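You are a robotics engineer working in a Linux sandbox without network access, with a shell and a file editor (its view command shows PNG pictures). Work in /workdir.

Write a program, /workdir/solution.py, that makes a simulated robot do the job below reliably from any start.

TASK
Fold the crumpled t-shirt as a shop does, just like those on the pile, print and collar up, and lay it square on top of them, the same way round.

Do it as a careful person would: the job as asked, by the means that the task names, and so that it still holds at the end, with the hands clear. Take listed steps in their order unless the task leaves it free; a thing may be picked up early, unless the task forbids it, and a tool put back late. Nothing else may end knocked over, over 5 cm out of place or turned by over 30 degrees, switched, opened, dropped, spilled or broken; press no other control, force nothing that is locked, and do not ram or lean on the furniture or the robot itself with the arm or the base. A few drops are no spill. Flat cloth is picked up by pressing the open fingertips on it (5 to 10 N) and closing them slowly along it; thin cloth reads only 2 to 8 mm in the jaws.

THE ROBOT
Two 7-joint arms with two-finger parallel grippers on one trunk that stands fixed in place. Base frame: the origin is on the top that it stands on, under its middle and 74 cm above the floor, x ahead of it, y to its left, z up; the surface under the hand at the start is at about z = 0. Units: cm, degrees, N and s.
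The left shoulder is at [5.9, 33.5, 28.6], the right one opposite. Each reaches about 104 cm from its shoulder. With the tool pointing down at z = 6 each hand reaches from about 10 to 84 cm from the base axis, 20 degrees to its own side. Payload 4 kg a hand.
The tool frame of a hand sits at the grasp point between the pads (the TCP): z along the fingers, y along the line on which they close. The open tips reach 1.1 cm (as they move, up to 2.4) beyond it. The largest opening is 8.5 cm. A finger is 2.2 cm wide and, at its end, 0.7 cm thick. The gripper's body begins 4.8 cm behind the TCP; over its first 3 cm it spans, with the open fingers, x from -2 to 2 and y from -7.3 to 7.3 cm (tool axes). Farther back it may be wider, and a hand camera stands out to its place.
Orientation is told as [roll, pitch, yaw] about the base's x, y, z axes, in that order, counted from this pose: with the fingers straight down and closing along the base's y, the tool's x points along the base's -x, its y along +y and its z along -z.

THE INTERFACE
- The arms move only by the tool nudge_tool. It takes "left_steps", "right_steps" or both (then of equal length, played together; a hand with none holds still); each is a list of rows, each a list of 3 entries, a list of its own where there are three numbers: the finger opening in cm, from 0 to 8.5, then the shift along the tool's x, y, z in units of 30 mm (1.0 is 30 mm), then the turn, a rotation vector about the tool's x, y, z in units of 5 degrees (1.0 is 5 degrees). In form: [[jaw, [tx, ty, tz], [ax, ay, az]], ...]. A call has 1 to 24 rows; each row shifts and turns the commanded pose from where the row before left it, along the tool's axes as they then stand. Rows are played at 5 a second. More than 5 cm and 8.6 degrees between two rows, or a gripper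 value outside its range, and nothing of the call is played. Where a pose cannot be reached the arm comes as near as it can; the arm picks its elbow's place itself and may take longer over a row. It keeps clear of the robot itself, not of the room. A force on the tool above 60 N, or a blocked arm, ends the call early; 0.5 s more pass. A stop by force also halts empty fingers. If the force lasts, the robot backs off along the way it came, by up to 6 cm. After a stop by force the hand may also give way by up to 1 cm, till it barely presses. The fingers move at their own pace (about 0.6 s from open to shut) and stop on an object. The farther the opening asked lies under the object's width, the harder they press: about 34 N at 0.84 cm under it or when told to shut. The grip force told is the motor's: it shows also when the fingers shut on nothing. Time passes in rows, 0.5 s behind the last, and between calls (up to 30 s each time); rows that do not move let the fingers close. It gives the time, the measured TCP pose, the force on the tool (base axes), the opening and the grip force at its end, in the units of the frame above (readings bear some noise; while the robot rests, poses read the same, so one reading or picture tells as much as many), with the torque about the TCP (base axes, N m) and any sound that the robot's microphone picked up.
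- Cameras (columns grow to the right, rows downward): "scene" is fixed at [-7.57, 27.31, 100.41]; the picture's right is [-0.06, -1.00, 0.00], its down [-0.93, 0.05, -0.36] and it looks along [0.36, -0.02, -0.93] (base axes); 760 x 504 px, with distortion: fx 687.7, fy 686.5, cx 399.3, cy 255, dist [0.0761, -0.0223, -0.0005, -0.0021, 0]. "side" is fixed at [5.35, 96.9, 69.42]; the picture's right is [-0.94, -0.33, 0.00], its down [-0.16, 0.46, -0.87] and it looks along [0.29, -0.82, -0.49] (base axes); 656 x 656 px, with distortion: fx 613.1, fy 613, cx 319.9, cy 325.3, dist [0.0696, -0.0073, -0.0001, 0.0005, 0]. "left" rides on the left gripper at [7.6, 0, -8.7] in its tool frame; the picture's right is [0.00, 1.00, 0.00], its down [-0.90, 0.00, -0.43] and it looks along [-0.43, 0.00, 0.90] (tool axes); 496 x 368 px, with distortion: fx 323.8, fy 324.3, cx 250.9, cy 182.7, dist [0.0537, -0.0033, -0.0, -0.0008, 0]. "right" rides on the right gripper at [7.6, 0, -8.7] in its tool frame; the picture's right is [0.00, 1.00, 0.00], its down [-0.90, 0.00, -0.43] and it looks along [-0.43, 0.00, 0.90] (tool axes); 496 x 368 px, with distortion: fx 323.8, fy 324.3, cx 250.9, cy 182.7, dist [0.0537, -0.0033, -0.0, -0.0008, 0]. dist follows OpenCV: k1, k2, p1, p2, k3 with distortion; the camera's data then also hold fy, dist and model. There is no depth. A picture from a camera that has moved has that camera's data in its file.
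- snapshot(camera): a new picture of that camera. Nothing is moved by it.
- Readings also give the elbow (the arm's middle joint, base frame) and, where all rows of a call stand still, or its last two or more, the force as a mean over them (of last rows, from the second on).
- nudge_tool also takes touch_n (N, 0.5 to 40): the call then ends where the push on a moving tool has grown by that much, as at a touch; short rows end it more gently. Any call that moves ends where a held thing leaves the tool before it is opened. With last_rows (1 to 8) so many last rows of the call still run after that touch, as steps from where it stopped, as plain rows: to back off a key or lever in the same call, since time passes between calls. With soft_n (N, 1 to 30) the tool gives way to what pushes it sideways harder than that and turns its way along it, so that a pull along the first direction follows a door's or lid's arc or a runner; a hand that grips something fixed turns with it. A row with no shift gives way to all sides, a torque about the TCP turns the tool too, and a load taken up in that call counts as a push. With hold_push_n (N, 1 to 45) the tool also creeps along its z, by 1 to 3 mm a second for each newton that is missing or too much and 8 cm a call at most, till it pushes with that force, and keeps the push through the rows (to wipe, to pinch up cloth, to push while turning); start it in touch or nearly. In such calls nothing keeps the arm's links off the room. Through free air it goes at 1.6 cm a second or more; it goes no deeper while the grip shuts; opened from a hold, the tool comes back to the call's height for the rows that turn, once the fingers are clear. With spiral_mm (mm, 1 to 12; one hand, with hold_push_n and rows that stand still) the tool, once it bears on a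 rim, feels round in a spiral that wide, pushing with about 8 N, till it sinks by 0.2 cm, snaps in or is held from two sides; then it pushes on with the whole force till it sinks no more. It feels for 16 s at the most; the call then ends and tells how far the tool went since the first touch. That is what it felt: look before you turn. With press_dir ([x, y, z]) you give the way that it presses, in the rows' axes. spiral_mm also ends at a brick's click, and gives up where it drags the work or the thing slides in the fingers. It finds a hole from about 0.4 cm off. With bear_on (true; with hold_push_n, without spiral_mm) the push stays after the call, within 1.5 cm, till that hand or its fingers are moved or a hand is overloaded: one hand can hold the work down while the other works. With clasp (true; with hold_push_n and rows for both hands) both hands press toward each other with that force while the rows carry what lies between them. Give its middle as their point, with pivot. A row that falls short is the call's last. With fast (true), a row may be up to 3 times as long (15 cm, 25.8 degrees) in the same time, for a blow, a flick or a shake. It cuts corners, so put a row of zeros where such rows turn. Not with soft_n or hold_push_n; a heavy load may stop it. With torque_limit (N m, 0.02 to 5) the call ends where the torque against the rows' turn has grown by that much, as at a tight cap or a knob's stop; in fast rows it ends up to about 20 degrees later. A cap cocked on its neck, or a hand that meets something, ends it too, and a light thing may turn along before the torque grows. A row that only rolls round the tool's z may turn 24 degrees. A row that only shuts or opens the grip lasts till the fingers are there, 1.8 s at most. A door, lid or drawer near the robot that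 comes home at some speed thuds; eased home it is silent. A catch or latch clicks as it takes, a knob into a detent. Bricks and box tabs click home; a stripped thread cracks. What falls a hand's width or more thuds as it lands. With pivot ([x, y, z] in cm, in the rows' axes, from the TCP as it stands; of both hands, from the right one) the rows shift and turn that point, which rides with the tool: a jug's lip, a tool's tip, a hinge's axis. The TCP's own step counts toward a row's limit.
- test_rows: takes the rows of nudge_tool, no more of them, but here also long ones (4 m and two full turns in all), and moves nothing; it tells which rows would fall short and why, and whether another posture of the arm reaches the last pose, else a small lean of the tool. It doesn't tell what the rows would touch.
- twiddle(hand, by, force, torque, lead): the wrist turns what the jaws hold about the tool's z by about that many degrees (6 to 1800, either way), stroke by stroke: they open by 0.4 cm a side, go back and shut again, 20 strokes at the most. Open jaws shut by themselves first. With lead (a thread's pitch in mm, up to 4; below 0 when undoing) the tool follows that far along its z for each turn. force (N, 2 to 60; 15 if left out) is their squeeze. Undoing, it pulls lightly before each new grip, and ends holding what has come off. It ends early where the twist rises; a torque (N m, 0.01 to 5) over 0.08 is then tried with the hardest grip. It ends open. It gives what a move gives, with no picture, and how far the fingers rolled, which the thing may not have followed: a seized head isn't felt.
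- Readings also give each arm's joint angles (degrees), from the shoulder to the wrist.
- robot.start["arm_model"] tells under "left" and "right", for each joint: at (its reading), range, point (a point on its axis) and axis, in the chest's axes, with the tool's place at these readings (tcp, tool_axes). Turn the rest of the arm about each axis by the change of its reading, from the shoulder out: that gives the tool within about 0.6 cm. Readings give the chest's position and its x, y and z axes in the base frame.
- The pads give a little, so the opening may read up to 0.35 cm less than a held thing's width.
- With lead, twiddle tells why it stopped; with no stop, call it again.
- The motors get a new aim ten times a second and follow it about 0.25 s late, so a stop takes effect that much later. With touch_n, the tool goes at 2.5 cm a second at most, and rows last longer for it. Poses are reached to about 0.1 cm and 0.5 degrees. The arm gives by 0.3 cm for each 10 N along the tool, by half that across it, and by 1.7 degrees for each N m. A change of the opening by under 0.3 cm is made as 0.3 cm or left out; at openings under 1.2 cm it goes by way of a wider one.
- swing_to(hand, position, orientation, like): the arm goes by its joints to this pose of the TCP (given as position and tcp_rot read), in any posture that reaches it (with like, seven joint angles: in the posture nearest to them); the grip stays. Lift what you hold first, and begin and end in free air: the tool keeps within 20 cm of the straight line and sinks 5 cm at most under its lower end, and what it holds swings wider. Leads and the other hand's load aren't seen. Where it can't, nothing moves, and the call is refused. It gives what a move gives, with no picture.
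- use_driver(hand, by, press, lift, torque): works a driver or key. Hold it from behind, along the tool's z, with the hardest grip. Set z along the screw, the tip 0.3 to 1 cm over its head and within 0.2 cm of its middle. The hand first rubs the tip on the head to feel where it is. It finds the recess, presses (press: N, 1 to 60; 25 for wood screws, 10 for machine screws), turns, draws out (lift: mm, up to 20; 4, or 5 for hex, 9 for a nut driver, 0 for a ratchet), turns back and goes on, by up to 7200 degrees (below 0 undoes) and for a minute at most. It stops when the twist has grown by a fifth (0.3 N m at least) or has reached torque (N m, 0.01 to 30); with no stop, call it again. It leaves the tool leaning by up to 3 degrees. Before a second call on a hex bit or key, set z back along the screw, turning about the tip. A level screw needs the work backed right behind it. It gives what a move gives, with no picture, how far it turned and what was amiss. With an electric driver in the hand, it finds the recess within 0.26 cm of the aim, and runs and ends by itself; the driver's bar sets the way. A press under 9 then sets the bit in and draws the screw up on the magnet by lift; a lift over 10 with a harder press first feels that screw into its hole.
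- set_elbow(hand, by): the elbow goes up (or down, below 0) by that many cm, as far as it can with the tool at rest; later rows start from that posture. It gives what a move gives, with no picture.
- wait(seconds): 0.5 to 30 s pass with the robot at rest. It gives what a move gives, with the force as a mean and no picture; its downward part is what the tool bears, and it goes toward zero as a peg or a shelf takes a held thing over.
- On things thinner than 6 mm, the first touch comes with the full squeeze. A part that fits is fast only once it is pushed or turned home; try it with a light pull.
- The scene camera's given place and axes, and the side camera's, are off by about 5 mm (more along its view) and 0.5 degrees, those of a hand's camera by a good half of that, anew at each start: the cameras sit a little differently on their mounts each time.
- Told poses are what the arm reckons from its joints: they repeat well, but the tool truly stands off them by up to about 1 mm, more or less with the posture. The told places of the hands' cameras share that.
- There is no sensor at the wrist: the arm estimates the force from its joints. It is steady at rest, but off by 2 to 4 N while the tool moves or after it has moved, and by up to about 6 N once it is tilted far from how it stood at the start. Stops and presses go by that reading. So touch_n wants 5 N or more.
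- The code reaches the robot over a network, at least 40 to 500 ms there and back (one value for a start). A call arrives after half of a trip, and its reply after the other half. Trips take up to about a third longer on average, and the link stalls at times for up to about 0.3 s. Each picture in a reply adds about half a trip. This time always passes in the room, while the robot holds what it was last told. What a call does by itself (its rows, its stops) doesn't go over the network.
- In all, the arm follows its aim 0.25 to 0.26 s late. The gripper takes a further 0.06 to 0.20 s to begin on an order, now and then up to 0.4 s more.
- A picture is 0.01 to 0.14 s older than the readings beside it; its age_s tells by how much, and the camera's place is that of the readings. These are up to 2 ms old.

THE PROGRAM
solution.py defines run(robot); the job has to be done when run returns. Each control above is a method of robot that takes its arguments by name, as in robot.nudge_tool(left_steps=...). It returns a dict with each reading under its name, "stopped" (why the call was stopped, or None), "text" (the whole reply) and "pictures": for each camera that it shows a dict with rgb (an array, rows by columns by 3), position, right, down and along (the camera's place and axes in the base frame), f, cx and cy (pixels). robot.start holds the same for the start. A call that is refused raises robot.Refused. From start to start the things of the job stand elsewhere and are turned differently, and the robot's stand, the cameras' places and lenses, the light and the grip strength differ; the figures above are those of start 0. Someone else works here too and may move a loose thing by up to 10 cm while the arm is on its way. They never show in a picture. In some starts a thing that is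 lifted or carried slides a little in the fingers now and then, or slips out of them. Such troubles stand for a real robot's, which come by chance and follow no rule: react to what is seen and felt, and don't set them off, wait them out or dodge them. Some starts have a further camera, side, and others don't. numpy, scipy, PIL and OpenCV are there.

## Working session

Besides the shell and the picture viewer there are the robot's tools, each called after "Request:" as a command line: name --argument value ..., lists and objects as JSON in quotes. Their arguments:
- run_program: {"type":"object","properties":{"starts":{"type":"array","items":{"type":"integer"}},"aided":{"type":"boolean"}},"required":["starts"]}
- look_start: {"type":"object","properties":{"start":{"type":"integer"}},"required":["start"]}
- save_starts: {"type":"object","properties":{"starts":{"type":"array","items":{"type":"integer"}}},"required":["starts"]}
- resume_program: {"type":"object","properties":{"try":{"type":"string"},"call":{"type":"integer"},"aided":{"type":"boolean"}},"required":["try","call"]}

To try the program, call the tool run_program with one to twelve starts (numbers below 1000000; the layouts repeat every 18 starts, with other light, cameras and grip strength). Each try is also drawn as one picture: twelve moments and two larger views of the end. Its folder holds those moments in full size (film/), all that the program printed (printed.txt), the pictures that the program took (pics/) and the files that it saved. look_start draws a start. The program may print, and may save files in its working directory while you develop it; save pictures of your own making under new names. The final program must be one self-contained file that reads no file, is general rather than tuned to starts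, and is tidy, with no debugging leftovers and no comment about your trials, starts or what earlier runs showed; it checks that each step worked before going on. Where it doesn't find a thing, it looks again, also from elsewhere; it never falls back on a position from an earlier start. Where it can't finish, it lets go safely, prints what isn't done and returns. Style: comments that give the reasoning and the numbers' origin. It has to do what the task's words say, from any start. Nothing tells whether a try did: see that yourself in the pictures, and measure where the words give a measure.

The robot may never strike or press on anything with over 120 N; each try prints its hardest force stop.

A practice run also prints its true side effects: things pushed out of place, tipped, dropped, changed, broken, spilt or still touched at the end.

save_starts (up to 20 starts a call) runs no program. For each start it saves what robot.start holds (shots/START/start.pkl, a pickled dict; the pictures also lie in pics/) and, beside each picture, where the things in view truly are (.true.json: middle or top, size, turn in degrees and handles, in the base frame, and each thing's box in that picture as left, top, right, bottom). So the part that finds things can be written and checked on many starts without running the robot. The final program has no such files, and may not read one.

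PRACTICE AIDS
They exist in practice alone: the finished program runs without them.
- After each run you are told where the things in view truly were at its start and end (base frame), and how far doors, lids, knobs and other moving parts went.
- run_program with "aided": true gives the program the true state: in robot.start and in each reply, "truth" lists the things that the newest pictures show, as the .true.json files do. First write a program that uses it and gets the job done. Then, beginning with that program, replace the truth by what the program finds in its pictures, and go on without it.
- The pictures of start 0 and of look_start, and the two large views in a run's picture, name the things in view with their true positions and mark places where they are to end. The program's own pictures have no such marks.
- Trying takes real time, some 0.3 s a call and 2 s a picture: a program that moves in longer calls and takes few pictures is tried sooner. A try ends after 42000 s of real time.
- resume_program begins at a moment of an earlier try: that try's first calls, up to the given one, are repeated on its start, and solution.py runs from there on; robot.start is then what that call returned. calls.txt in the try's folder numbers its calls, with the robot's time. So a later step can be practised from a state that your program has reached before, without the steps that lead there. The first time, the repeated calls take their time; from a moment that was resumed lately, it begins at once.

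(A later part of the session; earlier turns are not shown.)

```bash
cd /workdir && cat dev/a_base.py dev/b_room.py
```

```text
import itertools
import re

import cv2
import numpy as np
from scipy import ndimage
from scipy.optimize import minimize
from scipy.sparse.csgraph import dijkstra
from scipy.spatial.transform import Rotation

HANDS = ('left', 'right')
OTHER = {'left': 'right', 'right': 'left'}
UP = np.array([0., 0., 1.])


class Trouble(Exception):
    """A step could not be planned, or did not go as planned."""


# ---------------------------------------------------------------- geometry

def unit(v):
    v = np.asarray(v, float)
    return v / np.maximum(np.linalg.norm(v, axis=-1, keepdims=True), 1e-9)


def heading(deg):
    return np.array([np.cos(np.radians(deg)), np.sin(np.radians(deg))])


def bearing(v):
    return np.degrees(np.arctan2(v[1], v[0]))


def wrap(deg):
    return (deg + 180) % 360 - 180


def turn2(deg):
    c, s = heading(deg)
    return np.array([[c, -s], [s, c]])


def at(xy, z):
    return np.array([xy[0], xy[1], z], float)


class Frame:
    """Axes on the table whose y points to a shirt's collar."""

    def __init__(self, origin, collar):
        self.origin, self.collar, self.axes = origin, collar, turn2(collar - 90)

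    def world(self, xy):
        return self.origin + np.asarray(xy, float) @ self.axes.T

    def local(self, xy):
        return (xy - self.origin) @ self.axes


def about(axis, deg):
    """Rotation matrices about base axis 0, 1 or 2; deg may be an array."""
    a = np.radians(np.asarray(deg, float))
    i, j = (axis + 1) % 3, (axis + 2) % 3
    R = np.zeros(a.shape + (3, 3))
    R[..., axis, axis] = 1
    R[..., i, i] = R[..., j, j] = np.cos(a)
    R[..., j, i] = np.sin(a)
    R[..., i, j] = -np.sin(a)
    return R


TOOL_DOWN = np.diag([-1., 1., -1.])


def tool(yaw, pitch=0., roll=0.):
    """Tool axes for told angles. At pitch 0 the hand's camera looks toward the yaw;
    a positive pitch tips the fingers toward the camera's side."""
    return about(2, yaw) @ about(1, pitch) @ about(0, roll) @ TOOL_DOWN


def told_angles(R):
    return Rotation.from_matrix(R @ TOOL_DOWN).as_euler('xyz', degrees=True)


def turn_between(A, B):
    return Rotation.from_matrix(A.T @ B).as_rotvec(degrees=True)


# ---------------------------------------------------------------- cameras

def project(cam, points):
    """Pixels of base-frame points; far outside the picture for what the lens cannot see."""
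    d = np.asarray(points, float) - cam['position']
    depth = d @ cam['along']
    x, y = (d @ cam[k] / np.maximum(depth, 1e-3) for k in ('right', 'down'))
    k1, k2, p1, p2, k3 = cam.get('dist', np.zeros(5))
    r2 = np.minimum(x * x + y * y, 2.0)
    gain = 1 + r2 * (k1 + r2 * (k2 + r2 * k3))
    u = x * gain + 2 * p1 * x * y + p2 * (r2 + 2 * x * x)
    v = y * gain + 2 * p2 * x * y + p1 * (r2 + 2 * y * y)
    pixel = np.stack([cam['cx'] + cam['f'] * u, cam['cy'] + cam.get('fy', cam['f']) * v], -1)
    return np.where(((depth < 1) | (r2 >= 2.0))[..., None], -1e4, pixel)


def on_plane(cam, pixels, z):
    """Where the rays through these pixels meet the level z."""
    K = np.array([[cam['f'], 0, cam['cx']], [0, cam.get('fy', cam['f']), cam['cy']], [0, 0, 1]])
    xy = cv2.undistortPoints(np.asarray(pixels, float).reshape(-1, 1, 2), K,
                             np.asarray(cam.get('dist', np.zeros(5)), float)).reshape(-1, 2)
    ray = xy[:, :1] * cam['right'] + xy[:, 1:] * cam['down'] + cam['along']
    reach = (z - cam['position'][2]) / np.minimum(ray[:, 2], -0.05)
    return (cam['position'] + ray * reach[:, None])[:, :2]


class Chart:
    """A square map of a level plane; its columns run along `angle`, its rows 90 degrees on."""

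    def __init__(self, centre, half, scale, angle=0.):
        self.centre, self.scale, self.axes = np.asarray(centre, float), scale, turn2(angle)
        self.n = int(2 * half * scale)

    def world(self, pixels):
        return self.centre + (np.asarray(pixels) - (self.n - 1) / 2) / self.scale @ self.axes.T

    def pixel(self, xy):
        return (np.asarray(xy) - self.centre) @ self.axes * self.scale + (self.n - 1) / 2

    def cells(self):
        return self.world(np.stack(np.meshgrid(np.arange(self.n), np.arange(self.n)), -1))

    def warp(self, cam, z, *images):
        xy = self.cells()
        uv = project(cam, np.dstack([xy, np.full(xy.shape[:2], z)])).astype(np.float32)
        return [cv2.remap(np.asarray(im, np.float32), uv[..., 0], uv[..., 1], cv2.INTER_LINEAR) for im in images]

    def fill(self, polygon):
        out = np.zeros((self.n, self.n), np.uint8)
        cv2.fillPoly(out, [np.round(self.pixel(polygon) * 16).astype(np.int32)], 1, shift=4)
        return out > 0

    def read(self, image, xy):
        p = self.pixel(xy)
        return ndimage.map_coordinates(np.asarray(image, np.float32), [p[..., 1], p[..., 0]], order=1, mode='nearest')


def disc(radius):
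    r = max(1, int(round(radius)))
    return cv2.getStructuringElement(cv2.MORPH_ELLIPSE, (2 * r + 1, 2 * r + 1))


def grow(mask, radius):
    return cv2.dilate(mask.astype(np.uint8), disc(radius)) > 0


def shrink(mask, radius):
    return cv2.erode(mask.astype(np.uint8), disc(radius)) > 0


# ---------------------------------------------------------------- the robot's body

# Link lengths as read off robot.start['arm_model']; its side offsets (under 1 cm) are left to the margins.
SHOULDER = {'left': np.array([6., 33., 28.6]), 'right': np.array([6., -33., 28.6])}
MIRROR = {'left': 1, 'right': -1}
UPPER_ARM, FOREARM, WRIST_TO_TCP = 42.1, 31.4, 31.0
JOINT_LIMIT = np.array([175, 126, 175, 145, 175, 117, 175])
LENS = np.array([7.6, 0., -8.7])
LENS_PITCH = 25.5  # the pitch at which a hand's camera looks straight down
# Balls (x, y, z, radius) that cover the hand, in tool axes: fingers, knuckles, body, camera, wrist module.
HAND_BALLS = np.array([[0, 2, -1, 2.2], [0, -2, -1, 2.2], [0, 4, -6, 3.4], [0, -4, -6, 3.4], [0, 0, -11, 4.8],
                       [8, 0, -9.5, 2.8], [0, 0, -16, 4.6], [5.5, 2.5, -16, 3], [5.5, -2.5, -16, 3],
                       [0, 0, -21, 4.6], [0, 0, -26, 4.8], [0, 0, -31, 6]])
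# Balls that cover the camera mast between the arms, as triangulated from the fixed cameras.
MAST = np.array([[1.5, 0, 5, 6], [-6, 0, 7, 6], [-12, 0, 78, 9]]
                + [[0.5 - 0.22 * z, 0, z, 3] for z in range(12, 76, 4)])


def forward(hand, q):
    """Elbow, wrist and tool axes for joint angles q[..., 7]."""
    q, s = np.asarray(q, float), MIRROR[hand]
    R = about(2, -s * q[..., 0]) @ about(1, q[..., 1])
    elbow = SHOULDER[hand] + UPPER_ARM * R[..., 2]
    R = R @ about(2, s * q[..., 2]) @ about(1, q[..., 3])
    wrist = elbow + FOREARM * R[..., 2]
    return elbow, wrist, R @ about(2, s * q[..., 4]) @ about(1, q[..., 5]) @ about(2, s * q[..., 6] + 180)


def inverse(hand, p, R):
    """Joint angles with the elbow up, the posture the arm itself keeps to; NaN out of reach."""
    s = MIRROR[hand]
    w = p - WRIST_TO_TCP * R[..., 2] - SHOULDER[hand]
    azimuth = np.degrees(np.arctan2(w[..., 1], w[..., 0]))
    span = np.linalg.norm(w, axis=-1)
    with np.errstate(invalid='ignore'):
        bend = np.arccos((span ** 2 - UPPER_ARM ** 2 - FOREARM ** 2) / (2 * UPPER_ARM * FOREARM))
    lean = np.arccos(w[..., 2] / span) - np.arctan2(FOREARM * np.sin(bend), UPPER_ARM + FOREARM * np.cos(bend))
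    W = np.swapaxes(about(2, azimuth) @ about(1, np.degrees(lean + bend)), -1, -2) @ R
    wrist = np.degrees([np.arctan2(W[..., 1, 2], W[..., 0, 2]), np.arccos(np.clip(W[..., 2, 2], -1, 1)),
                        np.arctan2(-W[..., 2, 1], W[..., 2, 0])])
    return np.stack([-s * azimuth, np.degrees(lean), 0 * span, np.degrees(bend),
                     s * wrist[0], wrist[1], s * wrist[2]], -1)


def arm_balls(hand, q):
    """Balls [..., n, 4] that cover the moving links; the hand's come last."""
    elbow, wrist, R = forward(hand, q)
    shoulder = np.broadcast_to(SHOULDER[hand], elbow.shape)
    links = [shoulder + t * (elbow - shoulder) for t in np.linspace(0.16, 1, 7)]
    links += [elbow + t * (wrist - elbow) for t in (0.2, 0.4, 0.6, 0.8)]
    tcp = wrist + WRIST_TO_TCP * R[..., 2]
    centres = np.concatenate([np.stack(links, -2), tcp[..., None, :] + HAND_BALLS[:, :3] @ np.swapaxes(R, -1, -2)], -2)
    radii = np.r_[6, 5.2, 5, 5, 5, 5.5, 7, 5.5, 5, 5, 5, HAND_BALLS[:, 3]]
    return np.concatenate([centres, np.broadcast_to(radii[:, None], centres.shape[:-1] + (1,))], -1)


def column_balls(hand):
    return np.array([[*SHOULDER[hand][:2], z, r] for z, r in ((3, 5), (9, 5), (15, 5), (21, 5.5), (28, 7))])


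def gap_between(a, b):
    """The narrowest gap between two sets of balls."""
    d = np.linalg.norm(a[..., :, None, :3] - b[..., None, :, :3], axis=-1) - a[..., :, None, 3] - b[..., None, :, 3]
    return d.min((-1, -2))


def hidden_by_robot(cam, name, joints):
    """The pixels of a picture that the robot covers."""
    h, w = cam['rgb'].shape[:2]
    mask = np.zeros((h, w), np.uint8)
    balls = [MAST] + [column_balls(k) for k in HANDS]
    for k in HANDS:
        arm = arm_balls(k, joints[k])
        balls.append(arm[:-len(HAND_BALLS)] if k == name else arm)
    balls = np.vstack(balls)
    shell = unit([d for d in itertools.product((-1, 0, 1), repeat=3) if any(d)])
    for outline in project(cam, balls[:, None, :3] + shell * (balls[:, None, 3:] + 1.5)):
        outline = outline[outline[:, 0] > -5e3]
        if len(outline) > 2:
            cv2.fillConvexPoly(mask, cv2.convexHull(outline.astype(np.int32)), 1)
    if name in HANDS:
        # The hand's own open fingers: blocks from 4 cm out, and from just beyond their tips back.
        for side in (-1, 1):
            block = np.array(list(itertools.product((-1.25, 1.3), (4.05 * side, 5.5 * side), (1.3, -4.5)))) - LENS
            view = dict(cam, position=np.zeros(3), right=np.array([0, 1., 0]),
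                        down=np.array([-.902, 0, -.431]), along=np.array([-.431, 0, .902]))
            outline = np.vstack([project(view, block), [[w / 2 + side * w * 0.6, h * 0.9], [w / 2 + side * w * 0.6, h * 1.2]]])
            cv2.fillConvexPoly(mask, cv2.convexHull(outline.astype(np.int32)), 1)
    return mask > 0


# ---------------------------------------------------------------- the room

def cloth_pixels(rgb):
    """Teal and the print's blue. The table is grey and the wall brown, so neither lacks this much red."""
    r, g, b = np.moveaxis(cv2.GaussianBlur(np.asarray(rgb, np.float32), (0, 0), 0.7), -1, 0)
    return ((g + b) / 2 - r > 0.24 * np.maximum(g, b) + 3) & (b > 0.75 * g)


class Room:
    """The table top as a rectangle, and which of its sides have a wall, voted from every picture so far."""

    def __init__(self):
        self.chart = Chart((10, 0), 130, 1.0)
        self.seen, self.alike, self.joined, self.wood = np.zeros((4, self.chart.n, self.chart.n))
        # The robot stands on the table, so the strip that joins its three feet is table.
        self.feet = np.array([[x + dx, y + dy] for x, y in ((6, 33), (6, -33), (0, 0))
                              for dx, dy in ((3, 0), (-3, 0), (0, 3), (0, -3))], float)
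        self.top = self.chart.fill(cv2.convexHull(self.feet.astype(np.float32))[:, 0])
        self.pile, self.ease, self.waiting = None, None, {h: drawn_in(self, h) for h in HANDS}
        self.shaded = np.linalg.norm(self.chart.cells()[:, :, None] - self.feet, axis=-1).min(-1) < 6

    def add(self, cam):
        """Vote for the cells that are smooth and of the table's colour, and against the others."""
        rgb = cv2.GaussianBlur(cam['rgb'].astype(np.float32), (0, 0), 1.5) + 2
        light = np.log(rgb.mean(-1))
        rough = np.hypot(cv2.Sobel(light, -1, 1, 0), cv2.Sobel(light, -1, 0, 1)) / 8
        cloth = cloth_pixels(cam['rgb'])
        rgb, rough, free, cloth = self.chart.warp(cam, 0, rgb, cv2.dilate(rough, disc(1)), ~cam['hidden'], cloth)
        free = (free > 0.99) & ~grow(cloth > 0.2, 4) & ~self.shaded
        sample = free & self.top
        if sample.sum() < 40:
            return
        tint = np.log(np.maximum(rgb, 1) / np.median(rgb[sample], 0))
        light, warmth = tint.mean(-1), tint[..., 0] - tint[..., 2]
        alike = (abs(warmth) < 0.055) & (light > -0.35) & (light < 0.3) & (rough < 0.012)
        # Grey flagstones have the table's colour, but an edge always parts them from it.
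        parts = ndimage.label(alike & free)[0]
        self.joined += np.isin(parts, parts[sample & alike])
        self.alike += free & alike
        self.seen += free
        self.wood += free * ((warmth > 0.13) & (light < -0.3))

    def fit(self):
        """The rectangle round the feet that gathers the most votes; unseen cells count slightly against."""
        score = np.select([self.seen == 0, 2 * self.alike < self.seen, self.joined > 0], [-0.05, -8, 1], 0.3)
        best = max(self._fit_at(score, a) for a in range(0, 90, 3))
        _, self.angle, lo, hi = max(self._fit_at(score, best[1] + a) for a in np.arange(-2, 2.1, 0.5))
        self.axes, self.lo, self.hi = turn2(self.angle), np.array(lo), np.array(hi)
        self.corners = np.array([lo, (hi[0], lo[1]), hi, (lo[0], hi[1])]) @ self.axes.T
        self.top |= shrink(self.chart.fill(self.corners), 3) & (score > 0)
        self.sides = [(s * self.axes[:, k], s * bound[k]) for k in (0, 1) for s, bound in ((-1, lo), (1, hi))]
        cells = self.chart.cells()
        wood = []
        for i, (normal, offset) in enumerate(self.sides):
            k = 1 - i // 2
            beyond, along = cells @ normal - offset, cells @ self.axes[:, k]
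            strip = (beyond > 2) & (beyond < 14) & (along > lo[k]) & (along < hi[k])
            wood.append((self.wood[strip].sum() + 30) / (self.seen[strip].sum() + 50))
        # The table is pushed up to the wall with its woodiest long side; a sign on that wall is flush with the
        # edge. Any other side that may have a wall beyond it gets 15 cm of air.
        k = int(np.argmin(self.hi - self.lo))
        self.back = 2 * k + int(wood[2 * k + 1] > wood[2 * k])
        self.walls = [(normal, offset + (1 if i == self.back else 15)) for i, (normal, offset) in enumerate(self.sides)
                      if i == self.back or (wood[i] > 0.45 and i // 2 != k)]

    def _fit_at(self, score, angle):
        turned = Chart((0, 0), 130, 1.0, angle)
        total = cv2.integral(self.chart.read(score, turned.cells()).astype(np.float64))
        feet = turned.pixel(self.feet).astype(int)
        (u0, v0), (u1, v1) = feet.min(0), feet.max(0)
        a, b, c, d = u0, u1, v0, v1
        for _ in range(5):
            run = total[d] - total[c]
            a, b = np.argmin(run[:u0 + 1]), u1 + np.argmax(run[u1:])
            run = total[:, b] - total[:, a]
            c, d = np.argmin(run[:v0 + 1]), v1 + np.argmax(run[v1:])
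        half = turned.n / 2
        return run[d] - run[c], angle, (a - half, c - half), (b - half, d - half)

    def clearance(self, balls):
        """How far balls [..., n, 4] keep from the walls, the table and the pile."""
        xy, z, r = balls[..., :2], balls[..., 2], balls[..., 3]
        gap = z - r + 1
        for normal, offset in self.walls:
            gap = np.minimum(gap, offset - xy @ normal - r)
        if self.pile:
            outside = np.maximum(abs(self.pile.local(xy)) - self.pile.size / 2, 0)
            gap = np.minimum(gap, np.sqrt((outside ** 2).sum(-1) + np.maximum(z - self.pile.top, 0) ** 2) - r + 1)
        return gap.min(-1)

    def elbow_room(self, xy):
        """How far points on the table lie from the robot's feet, the pile and the wall; and from the open edges."""
        blocked = np.minimum(self.sides[self.back][1] + 1 - xy @ self.sides[self.back][0], 99)
        for x, y, r in ((6, 33, 5), (6, -33, 5), (0, 0, 5.5)):
            blocked = np.minimum(blocked, np.linalg.norm(xy - (x, y), axis=-1) - r)
        if self.pile:
            outside = abs(self.pile.local(xy)) - self.pile.size / 2 - 0.7
            blocked = np.minimum(blocked, np.linalg.norm(np.maximum(outside, 0), axis=-1) + np.minimum(outside.max(-1), 0))
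        # The fitted rectangle is about 1 cm shy of each true edge, whose blur votes against it.
        return blocked, np.min([offset + 1 - xy @ normal for normal, offset in self.sides], 0)
```

```bash
cd /workdir && cat dev/c_plan.py dev/d_arms.py dev/e_eyes.py
```

```text
# ---------------------------------------------------------------- planning the arms

TIP = 2.3  # the nearly shut fingertips reach this far beyond the TCP; paths are told for that point
SELF_GAP = 1.5  # kept between the robot's own parts, beyond the balls that cover them
APPROACH = 11  # the height from which the fingertips go straight down
LEAN_STEP = 9
LEANS = np.array([(x, y) for x in range(-63, 64, LEAN_STEP) for y in range(-63, 64, LEAN_STEP)
                  if np.hypot(x, y) < 68], float)
LEAN_CHANGE = np.linalg.norm(LEANS[:, None] - LEANS, axis=-1)
FIXED_PARTS = {h: np.vstack([MAST, column_balls(OTHER[h])]) for h in HANDS}


def leaned(yaw, lean):
    """Tool axes at this yaw, with the hand's body leaning from upright by the level vector `lean` (degrees)."""
    lean = np.asarray(lean, float)
    axis = np.stack([-lean[..., 1], lean[..., 0], 0 * lean[..., 0]], -1)
    tilt = Rotation.from_rotvec(axis.reshape(-1, 3), degrees=True).as_matrix().reshape(lean.shape[:-1] + (3, 3))
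    return tilt @ tool(yaw)


def joints_for(hand, tip, R):
    return inverse(hand, tip - TIP * R[..., 2], R)


def slack(room, hand, q, other=None):
    """The least room (cm) that postures q leave to anything; 4 degrees to a joint's end count as 1 cm."""
    lost = np.isnan(q).any(-1)
    q = np.nan_to_num(q)
    balls = arm_balls(hand, q)
    gaps = [room.clearance(balls), gap_between(balls, FIXED_PARTS[hand]) - SELF_GAP,
            gap_between(balls[..., -len(HAND_BALLS):, :], column_balls(hand)) - SELF_GAP,
            (JOINT_LIMIT - (8, 5, 0, 3, 70, 5, 14) - abs(q)).min(-1) / 4,
            (q[..., 3] - 26) / 5, (q[..., 5] - 14) / 4]  # a straight elbow or wrist is singular
    if other is not None:
        gaps.append(gap_between(balls, other) - SELF_GAP)
    return np.where(lost, -20, np.min(gaps, 0))


class Way:
    """How a pinched point is to be carried: the fingertips' points, and how far the cloth has turned at each.
    The jaws close along the bearing `closing`, give or take `play`, and may then twist the cloth by `give`;
    `wish` are the leans that suit the cloth best."""

    def __init__(self, tips, turns, closing, play=30, wish=0., give=35, tilt=0.):
        self.tips, self.closing, self.play, self.give = np.asarray(tips, float), closing, play, give
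        self.turns, self.tilt = np.broadcast_to(np.asarray(turns, float), len(self.tips)), tilt
        self.wish = np.broadcast_to(wish, (len(self.tips), 2))

    def holds(self, room, hand):
        """The ways for this hand to pinch, best first: (cost, yaws, lean). Both fingertips must meet the
        table together, so the hand may lean only about the line on which they close."""
        off, side, pitch = np.array(list(itertools.product(np.linspace(-self.play, self.play, 1 + 2 * (self.play // 15)),
                                                           (90, -90), range(-48, 49, 8)))).T
        yaw = self.closing + side + off
        lean = heading(yaw).T * pitch[:, None] + self.tilt
        R = leaned(yaw, lean)
        room_left = np.minimum(*(slack(room, hand, joints_for(hand, self.tips[0] + z * UP, R)) for z in (0, APPROACH)))
        # The last joint is at mid range with the camera outward; it must not run into its end on the way.
        azimuth = np.unwrap(bearing((self.tips - SHOULDER[hand]).T), period=360)
        wound = wrap(yaw - azimuth[0] - 180)[:, None] + self.turns - azimuth + azimuth[0]
        twist = np.clip(np.clip(wound, -140, 140) - wound, -self.give, self.give) * np.minimum(np.arange(len(azimuth)) / 3, 1)
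        wound = abs(wound + twist).max(1)
        cost = (((lean - self.wish[0]) ** 2).sum(1) / 600 + (off / 40) ** 2 + np.maximum(1.5 - room_left, 0) ** 2
                + (np.maximum(wound - 120, 0) / 30) ** 2 + (abs(twist).max(1) / 30) ** 2)
        return [(cost[i], yaw[i] + self.turns + twist[i], lean[i])
                for i in np.argsort(cost) if room_left[i] > 0 and wound[i] < 160]


class Track:
    """A way with a hand on it: the tool's yaw and lean at each point."""

    def __init__(self, hand, way, yaws, lean):
        self.hand, self.tips, self.wish, self.yaws = hand, way.tips.copy(), way.wish, yaws
        self.leans = np.tile(lean, (len(self.tips), 1))

    def axes(self):
        return leaned(self.yaws, self.leans)

    def joints(self):
        return joints_for(self.hand, self.tips, self.axes())

    def balls(self):
        return arm_balls(self.hand, np.nan_to_num(self.joints()))

    def poses(self):
        return [(tip - TIP * R[:, 2], R) for tip, R in zip(self.tips, self.axes())]

    def choose_leans(self, room, other):
        """Lean as little as reach and clearance allow: a shortest path over a grid of leans."""
        R = leaned(self.yaws[:, None], np.broadcast_to(LEANS, (len(self.tips),) + LEANS.shape))
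        room_left = slack(room, self.hand, joints_for(self.hand, self.tips[:, None], R), other[:, None])
        cost = ((LEANS - self.wish[:, None]) ** 2).sum(-1) / 900 + 3 * np.maximum(1.2 - room_left, 0) ** 2 + 30 * (room_left < 0)
        change = np.where(LEAN_CHANGE < 2.3 * LEAN_STEP, (LEAN_CHANGE / 14) ** 2, 1e4)
        total, back = (np.linalg.norm(LEANS - self.leans[0], axis=-1) / 8) ** 2 + cost[1], []
        for row in cost[2:]:
            ways = total[:, None] + change
            back.append(ways.argmin(0))
            total = ways.min(0) + row
        nodes = [int(total.argmin())]
        for step in back[::-1]:
            nodes.append(step[nodes[-1]])
        self.leans[1:] = LEANS[nodes[::-1]]


class Carry:
    """Tracks that are played together, with the resting posture of a hand that has none."""

    def __init__(self, room, tracks):
        self.room, self.tracks, self.hands, self.rest = room, tracks, [t.hand for t in tracks], {}
        for t in tracks:
            t.choose_leans(room, np.full((len(t.tips), 1, 4), (0, 0, -99, 1)))
        if len(tracks) == 1:
            idle, t = OTHER[tracks[0].hand], tracks[0]
            cloth = np.array([[x, y, z, 8] for x, y, top in t.tips for z in (0, top / 2)])
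            self.rest[idle] = parking(room, idle, np.vstack([t.balls()[::2, 5::2].reshape(-1, 4), cloth]))
        for t in (tracks + tracks[::-1][1:]):
            if self.least_slack() > 1.2:
                break
            t.choose_leans(room, self.beside(t))
        self.slack = min(self.least_slack(), self.choose_approach())
        self.strain = sum(((t.leans - t.wish)[[0, -1]] ** 2).sum() / 600 + ((t.leans - t.wish) ** 2).sum(1).mean() / 900
                          for t in tracks) + max(1.2 - self.slack, 0) ** 2

    def beside(self, track):
        other = OTHER[track.hand]
        if other in self.rest:
            return np.tile(arm_balls(other, self.rest[other]), (len(track.tips), 1, 1))
        return next(t.balls() for t in self.tracks if t.hand == other)

    def least_slack(self):
        # A jump of a wrist joint means that it would have to turn through its end.
        return min(-20 if abs(np.diff(t.joints(), axis=0)).max() > 100 else
                   slack(self.room, t.hand, t.joints(), self.beside(t)).min() for t in self.tracks)

    def choose_approach(self):
        """The postures from which the hands go down to pinch: two hands start a little apart, so that the
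        second can swing in beside the first. Returns the room that they leave."""
        middle, options = np.mean([t.tips[0] for t in self.tracks], 0), []
        for spread in (0, 2, 4):
            q = {t.hand: joints_for(t.hand, t.tips[0] + APPROACH * UP + spread * unit(t.tips[0] - middle), t.axes()[0])
                 for t in self.tracks} | self.rest
            balls = {h: arm_balls(h, np.nan_to_num(q[h])) for h in HANDS}
            room_left = min(slack(self.room, h, q[h], balls[OTHER[h]]) for h in self.hands)
            options.append((min(room_left, 1) + min(gap_between(*balls.values()), 7) / 10 - spread / 100, room_left, q))
        _, room_left, self.approach = max(options, key=lambda o: o[0])
        return room_left

    def paths(self, first, end=None):
        return {t.hand: t.poses()[first:end] for t in self.tracks}


def plan_carry(room, ways, orders=None, tries=3):
    """The best Carry along these ways (one or two), or None."""
    options = []
    for hands in orders or itertools.permutations(HANDS, len(ways)):
        holds = [way.holds(room, hand)[:18] for hand, way in zip(hands, ways)]
        if not all(holds):
            continue
        apart = np.full([len(some) for some in holds], 9.)
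        for height in (0, APPROACH) if len(ways) > 1 else ():
            spread = unit(ways[0].tips[0] - ways[1].tips[0]) * 2 * (height > 0)
            first, second = (np.array([arm_balls(hand, np.nan_to_num(joints_for(
                hand, way.tips[0] + height * UP + sign * spread, leaned(yaws[0], lean)))) for _, yaws, lean in some])
                for hand, way, some, sign in zip(hands, ways, holds, (1, -1)))
            apart = np.minimum(apart, gap_between(first[:, None], second) - SELF_GAP)
        for pick in np.argwhere(apart > 0):
            chosen = [some[i] for some, i in zip(holds, pick)]
            options.append((sum(c[0] for c in chosen) + max(1.5 - apart[tuple(pick)], 0) ** 2, hands, chosen))
    best, tried = None, []
    for cost, hands, chosen in sorted(options, key=lambda o: o[0]):
        yaws = np.array([c[1][0] for c in chosen])
        if any(hands == h and abs(wrap(yaws - y)).max() < 40 for h, y in tried):
            continue
        tried.append((hands, yaws))
        carry = Carry(room, [Track(h, way, *hold[1:]) for h, way, hold in zip(hands, ways, chosen)])
        carry.strain += cost / 3
        if carry.slack > 0 and (best is None or carry.strain < best.strain):
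            best = carry
        if len(tried) >= tries or (best and best.strain < 2):
            break
    return best


def route(room, hand, start, goal, other):
    """Joint waypoints from start to goal, clear of everything and above the cloth; None if there are none."""
    ends = np.array([start, goal], float)
    least = min(0.5, slack(room, hand, ends, other).min() - 0.3)
    floor = min(11, (arm_balls(hand, ends)[..., 2] - arm_balls(hand, ends)[..., 3]).min() - 1)

    def free(a, b):
        q = np.linspace(a, b, 3 + int(abs(b - a)[:4].max() / 4 + abs(b - a)[4:].max() / 15))
        balls = arm_balls(hand, q)
        return slack(room, hand, q, other).min() >= least and (balls[..., 2] - balls[..., 3]).min() >= floor

    # Detours lead through postures with the arm drawn in or raised. The shortest way is tried,
    # and a blocked piece of it struck off, till one is free.
    vias = np.array([[b, lean, 0, bend, 0, wrist, ends[:, 6].mean()] for b in range(-160, 161, 20) for lean, bend, wrist in
                     ((-12, 100, 92), (-25, 125, 80), (-8, 78, 108), (10, 95, 75), (-30, 100, 108), (5, 125, 50), (-38, 135, 75))])
    nodes = np.vstack([ends, vias[slack(room, hand, vias, other) > 0.5]])
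    apart = abs(nodes[:, None] - nodes) @ (1, 1, .5, .7, .2, .3, .1)
    length, tested = apart + 25, set()
    length[2:, 2:][apart[2:, 2:] > 110] = np.inf
    for _ in range(150):
        before = dijkstra(length, indices=1, return_predecessors=True)[1]
        if before[0] < 0:
            break
        way = [0]
        while way[-1] != 1:
            way.append(before[way[-1]])
        for a, b in zip(way, way[1:]):
            if (a, b) not in tested and not free(nodes[a], nodes[b]):
                length[a, b] = length[b, a] = np.inf
                break
            tested.add((a, b))
        else:
            return list(nodes[way[1:]])
    return None


def drawn_in(room, hand, start=None):
    """The postures in which an arm can wait; with `start`, those that the wall does not cut off from there."""
    q = np.array([[b, lean, 0, bend, 0, 180 - lean - bend, 0] for b in range(-130, 131, 10)
                  for lean, bend in ((-10, 100), (-20, 122))], float)
    if start is None:
        return q
    reached = [p for p in q[slack(room, hand, q) > 0.5] if route(room, hand, start, p, None)]
    return np.array(reached) if reached else q


def parking(room, hand, away_from):
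    """The drawn-in posture that keeps the arm farthest from these balls."""
    q = room.waiting[hand]
    apart = gap_between(arm_balls(hand, q)[:, 5:], away_from)
    score = np.minimum(apart, 28) - 10 * np.maximum(1.5 - slack(room, hand, q), 0) - abs(q[:, 0]) / 40
    return q[score.argmax()]


# ---------------------------------------------------------------- moving the arms

class Arms:
    """The robot's calls in base-frame terms."""

    def __init__(self, robot, room):
        self.robot, self.room, self.state = robot, room, robot.start
        self.jaw = {h: 8.5 for h in HANDS}

    def pose(self, hand):
        roll, pitch, yaw = self.state[hand + '_tcp_rot']
        return np.array(self.state[hand + '_position'], float), tool(yaw, pitch, roll)

    def tip(self, hand):
        p, R = self.pose(hand)
        return p + TIP * R[:, 2]

    def joints(self, hand):
        return np.array(self.state[hand + '_joint angles'], float)

    def balls(self, hand):
        return arm_balls(hand, self.joints(hand))

    def gap(self, hand):
        return self.state[hand + '_finger_gap']

    def mark(self, name, cam):
        return dict(cam, rgb=balanced(cam['rgb']), hidden=hidden_by_robot(cam, name, {h: self.joints(h) for h in HANDS}))

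    def picture(self, name):
        return self.mark(name, self.robot.snapshot(camera=name)['pictures'][name])

    def _send(self, rows, **options):
        self.state = self.robot.nudge_tool(**{h + '_steps': r for h, r in rows.items()}, **options)

    def play(self, paths, stride=4.8, **options):
        """Run the hands through lists of poses; True if they arrived. A row that falls short ends its call,
        so the rest is sent again from there, without the pose that was out of reach."""
        goals = list(zip(*paths.values()))
        while goals:
            here = {h: self.pose(h) for h in paths}
            rows, leg_of_row = {h: [] for h in paths}, []
            for leg, goal in enumerate(goals):
                steps = {h: (p - here[h][0], turn_between(here[h][1], R)) for h, (p, R) in zip(paths, goal)}
                n = max(1 + int(max(np.linalg.norm(d) / stride, np.linalg.norm(w) / 8.3)) for d, w in steps.values())
                for (h, (d, w)), pose in zip(steps.items(), goal):
                    for i in range(n):
                        R = here[h][1] @ Rotation.from_rotvec(w * i / n, degrees=True).as_matrix()
                        rows[h].append([float(self.jaw[h]), (R.T @ d / n / 3).tolist(), (w / n / 5).tolist()])
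                    here[h] = pose
                leg_of_row += [leg] * n
            self._send({h: r[:24] for h, r in rows.items()}, **options)
            if self.state['stopped']:
                return False
            short = re.search(r'as far as the arm can: row (\d+)', self.state['text'])
            goals = goals[leg_of_row[int(short[1]) - 1] + 1:] if short else goals[(leg_of_row + [len(goals)])[min(24, len(leg_of_row))]:]
        return all(np.linalg.norm(self.pose(h)[0] - path[-1][0]) < 2 for h, path in paths.items())

    def must_play(self, paths, **options):
        """Like play, but only the cloth's slipping out may end the move early."""
        if not self.play(paths, **options) and 'left the tool' not in (self.state['stopped'] or ''):
            raise Trouble('an arm did not get along its way: %s' % (self.state['stopped'] or 'out of reach'))

    def work_jaws(self, openings, **options):
        self._send({h: [[float(w), [0, 0, 0], [0, 0, 0]] for w in ws] for h, ws in openings.items()}, **options)
        self.jaw.update({h: ws[-1] for h, ws in openings.items()})

    def _swing(self, hand, goal):
        """By the joints, in pieces whose bow stays well within the 20 cm that swing_to allows."""
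        start = self.joints(hand)
        pieces = 1 + int(abs(goal - start)[0] * 0.011)
        for q in np.linspace(start, goal, pieces + 1)[1:]:
            _, wrist, R = forward(hand, q)
            p = wrist + WRIST_TO_TCP * R[:, 2]
            try:
                self.state = self.robot.swing_to(hand=hand, position=p.tolist(), orientation=told_angles(R).tolist(),
                                                 like=q.tolist())
            except self.robot.Refused:
                _, wrists, axes = forward(hand, np.linspace(self.joints(hand), q, 12)[1:])
                self.play({hand: list(zip(wrists + WRIST_TO_TCP * axes[..., 2], axes))})
            if np.linalg.norm(self.pose(hand)[0] - p) > 2:
                raise Trouble('the %s arm did not get to where it was sent' % hand)

    def find_ways(self, goals, making_way=True):
        """Moves [(hand, waypoints)] that bring the arms to these postures, one making way if need be."""
        orders = [[(h, goals[h]) for h in order] for order in itertools.permutations(goals)]
        for h in HANDS if making_way else ():
            passing = np.vstack([arm_balls(OTHER[h], q) for q in
                                 np.linspace(self.joints(OTHER[h]), goals.get(OTHER[h], self.joints(OTHER[h])), 4)])
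            orders.append([(h, parking(self.room, h, passing))] + [(k, goals[k]) for k in (OTHER[h], h) if k in goals])
        for order in orders:
            now, moves = {h: self.joints(h) for h in HANDS}, []
            for hand, goal in order:
                way = route(self.room, hand, now[hand], goal, arm_balls(OTHER[hand], now[OTHER[hand]]))
                if way is None or slack(self.room, hand, goal, arm_balls(OTHER[hand], now[OTHER[hand]])) < -0.5:
                    break
                moves.append((hand, way))
                now[hand] = goal
            else:
                return moves
        return None

    def travel(self, goals):
        moves = self.find_ways(goals)
        if moves is None:
            raise Trouble('no free way for the arms')
        for hand, way in moves:
            for q in way:
                if abs(q - self.joints(hand)).max() > 3:
                    self._swing(hand, q)


# ---------------------------------------------------------------- looking

def balanced(rgb):
    """The picture with the table, its largest bright and colourless part, made a neutral 180."""
    px = rgb[::4, ::4].reshape(-1, 3).astype(np.float32)
    plain = px[np.ptp(px, axis=1) < 0.27 * px.max(1)]
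    if len(plain) < 300:
        return rgb.astype(np.float32)
    light = plain.sum(1)
    return rgb * (180 / np.maximum(np.median(plain[light >= np.median(light)], 0), 1)).astype(np.float32)


def in_view(lens, eye, R, points, balls):
    """Which points a hand's camera at `eye` would see past its open fingers and the robot's links."""
    h, w = lens['rgb'].shape[:2]
    u, v = project(dict(lens, position=eye, right=R[:, 1], down=R @ (-.902, 0, -.431), along=R @ (-.431, 0, .902)),
                   points).T
    framed = (u > 6) & (u < w - 6) & (v > 6) & (v < h - 6) & ((v < 0.6 * h) | (abs(u - w / 2) < 0.2 * w))
    rays, centres = points - eye, balls[:, :3] - eye
    t = np.clip(rays @ centres.T / (rays ** 2).sum(1)[:, None], 0, 1)
    return framed & (np.linalg.norm(t[..., None] * rays[:, None] - centres, axis=-1) > balls[:, 3] + 1).all(1)


def look_at(arms, points, heights=(50, 57, 64), avoid=()):
    """A hand's picture of these points from as nearly above as may be, and away from the places in `avoid`."""
    room, centre = arms.room, (points.min(0) + points.max(0)) / 2
    eyes = np.array([centre + (x, y, z) for x in range(-24, 25, 8) for y in range(-24, 25, 8) for z in heights])
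    eyes, yaws = np.repeat(eyes, 12, 0), np.tile(np.arange(0, 360, 30), len(eyes))
    off = eyes - centre
    slant = np.degrees(np.arctan2(np.hypot(*off[:, :2].T), off[:, 2]))
    # The points are put 8 degrees above the middle of the picture, whose lower corners the fingers cover.
    R = leaned(0, unit(off[:, :2]) * slant[:, None]) @ TOOL_DOWN @ tool(yaws, LENS_PITCH - 8)
    cost = (slant / 20) ** 2 + off[:, 2] / 40
    for place in avoid:
        cost += np.maximum(18 - np.linalg.norm((eyes - place)[:, :2], axis=1), 0)
    sight = np.array([[*(centre + (0, 0, z)), np.ptp(points[:, :2], axis=0).max() / 2.5] for z in (0, 25, 50)])
    options = []
    for hand in HANDS:
        other, lens = OTHER[hand], arms.robot.start['pictures'][hand]
        q = inverse(hand, eyes - R @ LENS, R)
        for rest, effort in ((arms.joints(other), 0), (parking(room, other, np.vstack([sight, column_balls(hand)])), .3)):
            beside = arm_balls(other, rest)
            able = np.flatnonzero(slack(room, hand, q, beside) > 1)
            for i in able[np.argsort(cost[able])[:150]]:
                balls = np.vstack([beside, MAST, *map(column_balls, HANDS), arm_balls(hand, q[i])[:-len(HAND_BALLS)]])
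                missed = 1 - in_view(lens, eyes[i], R[i], points, balls).mean()
                way = abs(q[i] - arms.joints(hand)).max() / 400
                options.append((20 * missed + cost[i] + effort + way, hand, {other: rest, hand: q[i]}))
    for _, hand, goals in sorted(options, key=lambda o: o[0])[:25]:
        if arms.find_ways(goals) is not None:
            arms.travel(goals)
            if arms.jaw[hand] < 8.5:
                arms.work_jaws({hand: [8.5]})
            cam = arms.picture(hand)
            room.add(cam)
            return cam
    raise Trouble('no place to look from')


def patch(centre, radius, z=0.):
    """Points that fill a level disc."""
    return np.array([at(centre + radius * r * heading(a), z) for r in (0.5, 1) for a in range(0, 360, 20)])
```

```bash
cd /workdir && cat dev/f_find.py
```

```text
# ---------------------------------------------------------------- finding the pile and the shirt

DISC_RADIUS = 4.68  # of the print's blue disc, measured on the pile's shirts
RING = 3.5 * heading(np.arange(0, 360, 20)).T


def blue_pixels(rgb):
    r, g, b = np.moveaxis(cv2.GaussianBlur(np.asarray(rgb, np.float32), (0, 0), 1.0), -1, 0)
    return (b - g > 0.13 * b + 2) & (g - r > 0.2 * g) & (b > 45)


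def read_prints(cam, centre, half, z):
    """Every whole print, taken to lie on the level z: (middle of its disc, bearing of the collar, radius)."""
    chart = Chart(centre, half, 5)
    rgb, free, blue, cloth = chart.warp(cam, z, cam['rgb'], ~cam['hidden'], blue_pixels(cam['rgb']), cloth_pixels(cam['rgb']))
    xy, found = chart.cells(), []
    blobs, count = ndimage.label(shrink(grow(blue * free > 0.5, 5), 5))
    for i in 1 + np.flatnonzero(np.bincount(blobs.ravel())[1:] > 20 * chart.scale ** 2):
        hull = cv2.convexHull(xy[blobs == i].astype(np.float32))
        moments, reach = cv2.moments(hull), cv2.minEnclosingCircle(hull)[1]
        middle, radius = np.array([moments['m10'], moments['m01']]) / moments['m00'], np.sqrt(moments['m00'] / np.pi)
        if not (3.5 < reach < 6.2 and radius > 0.85 * reach):
            continue
        # The text is a bar paler than the cloth, just beyond the disc on the side away from the collar.
        red = rgb[..., 0] / np.maximum(rgb[..., 1], 1)
        pale = np.clip((red - np.median(red[cloth > 0.5])) / 0.3, 0, 1) * (free > 0.5)
        bar = np.array([(x, y) for x in np.arange(-5, 5.1, 0.5) for y in (-0.4, 0, 0.4)])

        def contrast(a, d):
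            rows = [chart.read(pale, middle + (bar - (0, d + e)) @ turn2(a - 90).T).mean() for e in (0, -1.3, 1.4)]
            return rows[0] - max(rows[1:]), a, d

        _, a, d = max(contrast(a, d) for a in range(0, 360, 5) for d in radius * np.arange(1.2, 1.6, 0.1))
        strength, a, d = max(contrast(a + b, d + e) for b in range(-6, 7) for e in (-0.3, 0, 0.3))
        if strength > 0.3:
            found.append((middle, a + 2, reach))  # the letters' weight slants the bar by 2 degrees
    return found


class Pile(Frame):
    """The top shirt of the pile, from its middle."""
    size = np.array([18.9, 22.9])
    DISC_AT = -2.25  # where a folded shirt's print lies along its length

    def __init__(self, disc_middle, collar, top):
        self.centre, self.top = disc_middle - self.DISC_AT * heading(collar), top
        super().__init__(self.centre, collar)

    def box(self, margin):
        return self.world(np.array([(-1, -1), (1, -1), (1, 1), (-1, 1)]) * (self.size / 2 + margin))

    def covers(self, cam):
        """The pixels of a picture that the pile may fill; its lower shirts stand out by up to a centimetre."""
        outline = project(cam, [at(xy, z) for xy in self.box(0.9) for z in (0, self.top - 1)])
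        mask = np.zeros(cam['hidden'].shape, np.uint8)
        if outline.min() > -5e3:
            cv2.fillConvexPoly(mask, cv2.convexHull(outline.astype(np.int32)), 1)
        return mask > 0


def piles_in(cam, centre, half):
    """The prints that lie well above the table, in the middle of a cloth rectangle of a folded shirt's size."""
    found, cloth = [], ndimage.binary_fill_holes(cloth_pixels(cam['rgb']))
    for middle, collar, radius in read_prints(cam, centre, half, 6):
        # A print that looks larger than it is lies nearer to the camera.
        eye, nearer = cam['position'], DISC_RADIUS / radius
        top = eye[2] - (eye[2] - 6) * nearer
        level = (top + 6) / 2 if eye[2] < 55 else 6
        pile = Pile(eye[:2] + (middle - eye[:2]) * (eye[2] - level) / (eye[2] - 6), collar, level)
        ring = np.vstack([np.linspace(a, b, 8) for a, b in zip(pile.box(-2.8), np.roll(pile.box(-2.8), 1, 0))])
        u, v = project(cam, np.c_[ring, np.full(len(ring), level)]).T
        seen = ndimage.map_coordinates((~cam['hidden']).astype(float), [v, u], order=0) > 0
        if seen.mean() > 0.6 and ndimage.map_coordinates(cloth.astype(float), [v, u], order=0)[seen].mean() > 0.7:
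            found.append(pile)
    return found


class Sighting:
    """The shirt as seen from above, put together from one or more pictures."""

    def __init__(self, room, cams, near, z=0.5):
        self.chart = chart = Chart(near, 62, 4)
        self.known, cloth, self.blue = np.zeros((3, chart.n, chart.n), bool)
        self.rgb = np.zeros((chart.n, chart.n, 3), np.float32)
        on_table = grow(chart.fill(room.corners), 10 * chart.scale)
        for cam in cams:
            pile = room.pile.covers(cam)
            teal = cloth_pixels(cam['rgb']) & ~pile
            free = ~cam['hidden'] | teal  # nothing on the robot is teal
            rgb, free, teal, blue = chart.warp(cam, z, cam['rgb'], free, teal, blue_pixels(cam['rgb']) & teal)
            new = (free > 0.99) & ~self.known
            self.rgb[new], cloth[new], self.blue[new] = rgb[new], teal[new] > 0.5, blue[new] > 0.5
            self.known |= new
        # White and orange of the print are holes in the teal; a gap in the cloth that shows the table is larger.
        parts, count = ndimage.label(grow(shrink(cloth & on_table, 2), 2))
        sizes = np.bincount(parts.ravel(), minlength=2)[1:] / chart.scale ** 2
        self.mask = ndimage.binary_fill_holes(grow(parts == 1 + sizes.argmax(), 2) & cloth) if sizes.max() > 100 else parts < 0
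        self.blue &= shrink(self.mask, 2)
        self.area = self.mask.sum() / chart.scale ** 2
        self.points = chart.cells()[self.mask]
        self.cut_off = chart.cells()[grow(self.mask, 2) & ~self.known]
        if self.area:
            self.centre = self.points.mean(0)
            contours = cv2.findContours(self.mask.astype(np.uint8), cv2.RETR_EXTERNAL, cv2.CHAIN_APPROX_NONE)[0]
            self.outline = chart.world(max(contours, key=len)[:, 0])
            prints = [p for cam in cams for p in read_prints(cam, self.centre, 30, z) if chart.read(self.blue, p[0][None] + RING).mean() > 0.5]
            self.print = prints[0] if prints else None

    def inside(self, xy, margin):
        """The nearest point that lies this far inside the outline."""
        core = self.chart.cells()[shrink(self.mask, margin * self.chart.scale)]
        return core[np.linalg.norm(core - xy, axis=1).argmin()]

    def tip_near(self, xy, radius=5.):
        """The outline's sharpest point within this radius, and the direction from it into the cloth."""
        apart = np.linalg.norm(self.outline - xy, axis=1)
        nearby = self.outline[apart <= max(radius, apart.min())]
        inside = np.linalg.norm(self.points[::3] - nearby[:, None], axis=-1) < 5
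        best = inside.sum(1).argmin()
        return nearby[best], unit(self.points[::3][inside[best]].mean(0) - nearby[best])


def note_pile(room, cam):
    """Someone may have moved the pile: take it from any picture that shows it well."""
    found = [p for p in piles_in(cam, room.pile.centre, 26) if np.linalg.norm(p.centre - room.pile.centre) < 14]
    if found:
        room.pile = min(found, key=lambda p: np.linalg.norm(p.centre - room.pile.centre))
    return bool(found)


def survey(arms):
    """Finds the table and the pile; returns where the shirt is."""
    room, pictures = arms.room, arms.robot.start['pictures']
    cams = [arms.mark(name, pictures[name]) for name in ('scene', 'side', 'left', 'right') if name in pictures]
    for cam in cams:
        room.add(cam)
        room.fit()
    chart, visited = room.chart, []
    cells = chart.cells()
    for _ in range(9):
        piles = [p for cam in cams[::-1] for p in piles_in(cam, room.corners.mean(0), 80)]
        room.pile = piles[0] if piles else None
        on_table = grow(chart.fill(room.corners), 4)
        seen, cloth = np.zeros((2, chart.n, chart.n))
        for cam in cams:
            free = ~cam['hidden'] & ~(room.pile.covers(cam) if room.pile else False)
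            free, teal = chart.warp(cam, 2, free, cloth_pixels(cam['rgb']) & free)
            seen, cloth = seen + free, cloth + teal
        parts, count = ndimage.label(shrink(on_table & (cloth > 0.5 * seen + 0.1), 1))
        blobs = sorted((cells[parts == i + 1] for i in range(count)), key=len, reverse=True)
        blobs = [b.mean(0) for b in blobs if len(b) > 25]
        if room.pile and blobs:
            return blobs[0]
        # Something is missing: look at any cloth not yet seen from above, then at the largest unseen part of the table.
        unseen = ndimage.uniform_filter((grow(on_table, 8) & (seen < 0.5)) + 0.01 * on_table, 31) * shrink(on_table, 10)
        for place in visited:
            unseen[np.linalg.norm(cells - place, axis=-1) < 18] = 0
        places = [b for b in blobs if all(np.linalg.norm(b - v) > 12 for v in visited)]
        visited.append(places[0] if places else cells.reshape(-1, 2)[unseen.argmax()])
        cams.append(look_at(arms, patch(visited[-1], 24)))
        room.fit()
    raise Trouble('the %s was not found' % ('shirt' if room.pile else 'pile'))


def see_shirt(arms, points, z=0.5, heights=(52, 60, 68)):
    """Looks at the shirt from above, again and from elsewhere till all of it has been seen."""
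    room, cams, near = arms.room, [], points.mean(0)[:2]
    for attempt in range(4):
        cams.append(look_at(arms, points, heights, avoid=[c['position'] for c in cams]))
        room.fit()
        note_pile(room, cams[-1])
        shirt = Sighting(room, cams, near, z)
        if shirt.area and len(shirt.cut_off) < 24:
            return shirt
        if shirt.area:
            points = np.vstack([patch(xy, 7) for xy in shirt.cut_off[::1 + len(shirt.cut_off) // 5]] + [patch(shirt.centre, 8)])
        else:
            points = patch(near + 18 * heading(120 * attempt), 25)
    if shirt.area:
        return shirt
    raise Trouble('the shirt was not found')


# The right half of the flat shirt, measured from above: x across, y toward the collar, 0 at the neck's middle.
HALF = np.array([(0, 0), (3.5, 0.2), (5.2, 1.0), (13.5, -2.8), (24.2, -10), (19, -18), (15.8, -16.6), (15.8, -41.2)])
PATTERN = np.vstack([HALF, HALF[:0:-1] * (-1, 1)])
HALF_WIDTH, LENGTH, DISC = 15.8, 41.2, np.array([0, -12.2])


class Fit(Frame):
    """The pattern laid over a sighting so that as much of their outlines agree as can. Folds only take cloth
    away from the pattern, so outline that falls inside it costs nothing and outline outside it does."""
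    sheet = Chart((0, -20), 60, 4)
    inside = sheet.fill(PATTERN)
    distance = (ndimage.distance_transform_edt(~inside) - ndimage.distance_transform_edt(inside)) / sheet.scale

    def __init__(self, shirt):
        """A print that shows whole holds the pattern, to within about 1 cm and 5 degrees."""
        self.shirt, edge = shirt, shirt.outline[::3]

        def agreement(pose):
            return self.merit(self.sheet.read(self.distance, (edge - pose[:2]) @ turn2(pose[2])), 0.9).mean()

        def loss(pose):
            if not shirt.print:
                return -agreement(pose)
            off = pose[:2] + turn2(pose[2]) @ DISC - shirt.print[0]
            return -agreement(pose) + 0.1 * (off @ off + (wrap(pose[2] + 90 - shirt.print[1]) / 8) ** 2)

        starts = self.guesses(edge) if not shirt.print else \
            [np.r_[shirt.print[0] - DISC[1] * heading(shirt.print[1]), shirt.print[1] - 90 + a] for a in (-5, 0, 5)]
        best = min((minimize(loss, p, method='Nelder-Mead',
                             options=dict(initial_simplex=p + np.eye(4, 3) * (1, 1, 3), xatol=.05, fatol=2e-4))
                    for p in starts), key=lambda r: r.fun)
        self.agreement = agreement(best.x)
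        self.place(best.x[:2], best.x[2] + 90)

    def place(self, neck, collar):
        super().__init__(neck, collar)
        self.outline = self.local(self.shirt.outline)

    def square_up(self, sides):
        """Turns the frame about the print till the folds on these sides run along it. Returns how far out each
        fold lies, from the shoulder to the hem."""
        ys = np.arange(-6, -37, -3.)
        for _ in range(3):
            folds = {s: np.array([self.side_at(s, y) for y in ys]) for s in sides}
            collar = self.collar - np.degrees(np.mean([np.polyfit(ys, s * folds[s], 1)[0] for s in sides]))
            self.place(self.shirt.print[0] - DISC[1] * heading(collar), collar)
        return folds

    def guesses(self, edge):
        grid, trials = Chart(self.shirt.centre, 50, 1), []
        drawn = np.zeros((grid.n, grid.n), np.float32)
        np.add.at(drawn, tuple(np.clip(np.round(grid.pixel(edge)), 0, grid.n - 1).astype(int).T[::-1]), 1)
        wide, offsets = self.merit(self.distance, 1.4), Chart((0, 0), 68, 1).cells()
        for angle in range(0, 360, 6):
            scores = cv2.matchTemplate(self.sheet.read(wide, offsets @ turn2(angle) + (0, -20)), drawn, cv2.TM_CCORR)
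            row, column = np.unravel_index(scores.argmax(), scores.shape)
            middle = self.shirt.centre - (np.array([column, row]) - (len(scores) - 1) / 2)
            trials.append((scores.max(), *(middle + 20 * heading(angle + 90)), angle))
        return [np.array(t[1:]) for t in sorted(trials, reverse=True)[:5]]

    @staticmethod
    def merit(distance, width):
        return np.exp(-(distance / width) ** 2 / 2) - 0.35 * np.clip(distance - 1, 0, 5)

    def shown(self, *corners, within=1.5):
        """The part of this run of the pattern's outline that the sighting's outline follows."""
        points = self.world(np.vstack([np.linspace(a, b, 2 + int(np.linalg.norm(np.subtract(a, b)))) for a, b in zip(corners, corners[1:])]))
        return (np.linalg.norm(points[:, None] - self.shirt.outline, axis=-1).min(1) < within).mean()

    def side_at(self, side, y):
        """How far out the cloth reaches on this side (1 or -1) at this y."""
        near = self.outline[abs(self.outline[:, 1] - y) < 1]
        return (side * near[:, 0]).max() if len(near) else 0.

    def end_at(self, end, x):
        """The y that the cloth reaches at this x, toward the collar (1) or the hem (-1)."""
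        near = self.outline[abs(self.outline[:, 0] - x) < 1]
        return end * (end * near[:, 1]).max() if len(near) else -20.

    def farthest(self, direction, near, radius):
        """The outline's point round `near` that lies farthest in this direction."""
        apart = np.linalg.norm(self.outline - near, axis=1)
        nearby = self.outline[apart <= max(radius, apart.min() + 2)]
        reach = nearby @ unit(direction)
        return nearby[reach > reach.max() - 0.4].mean(0)
```

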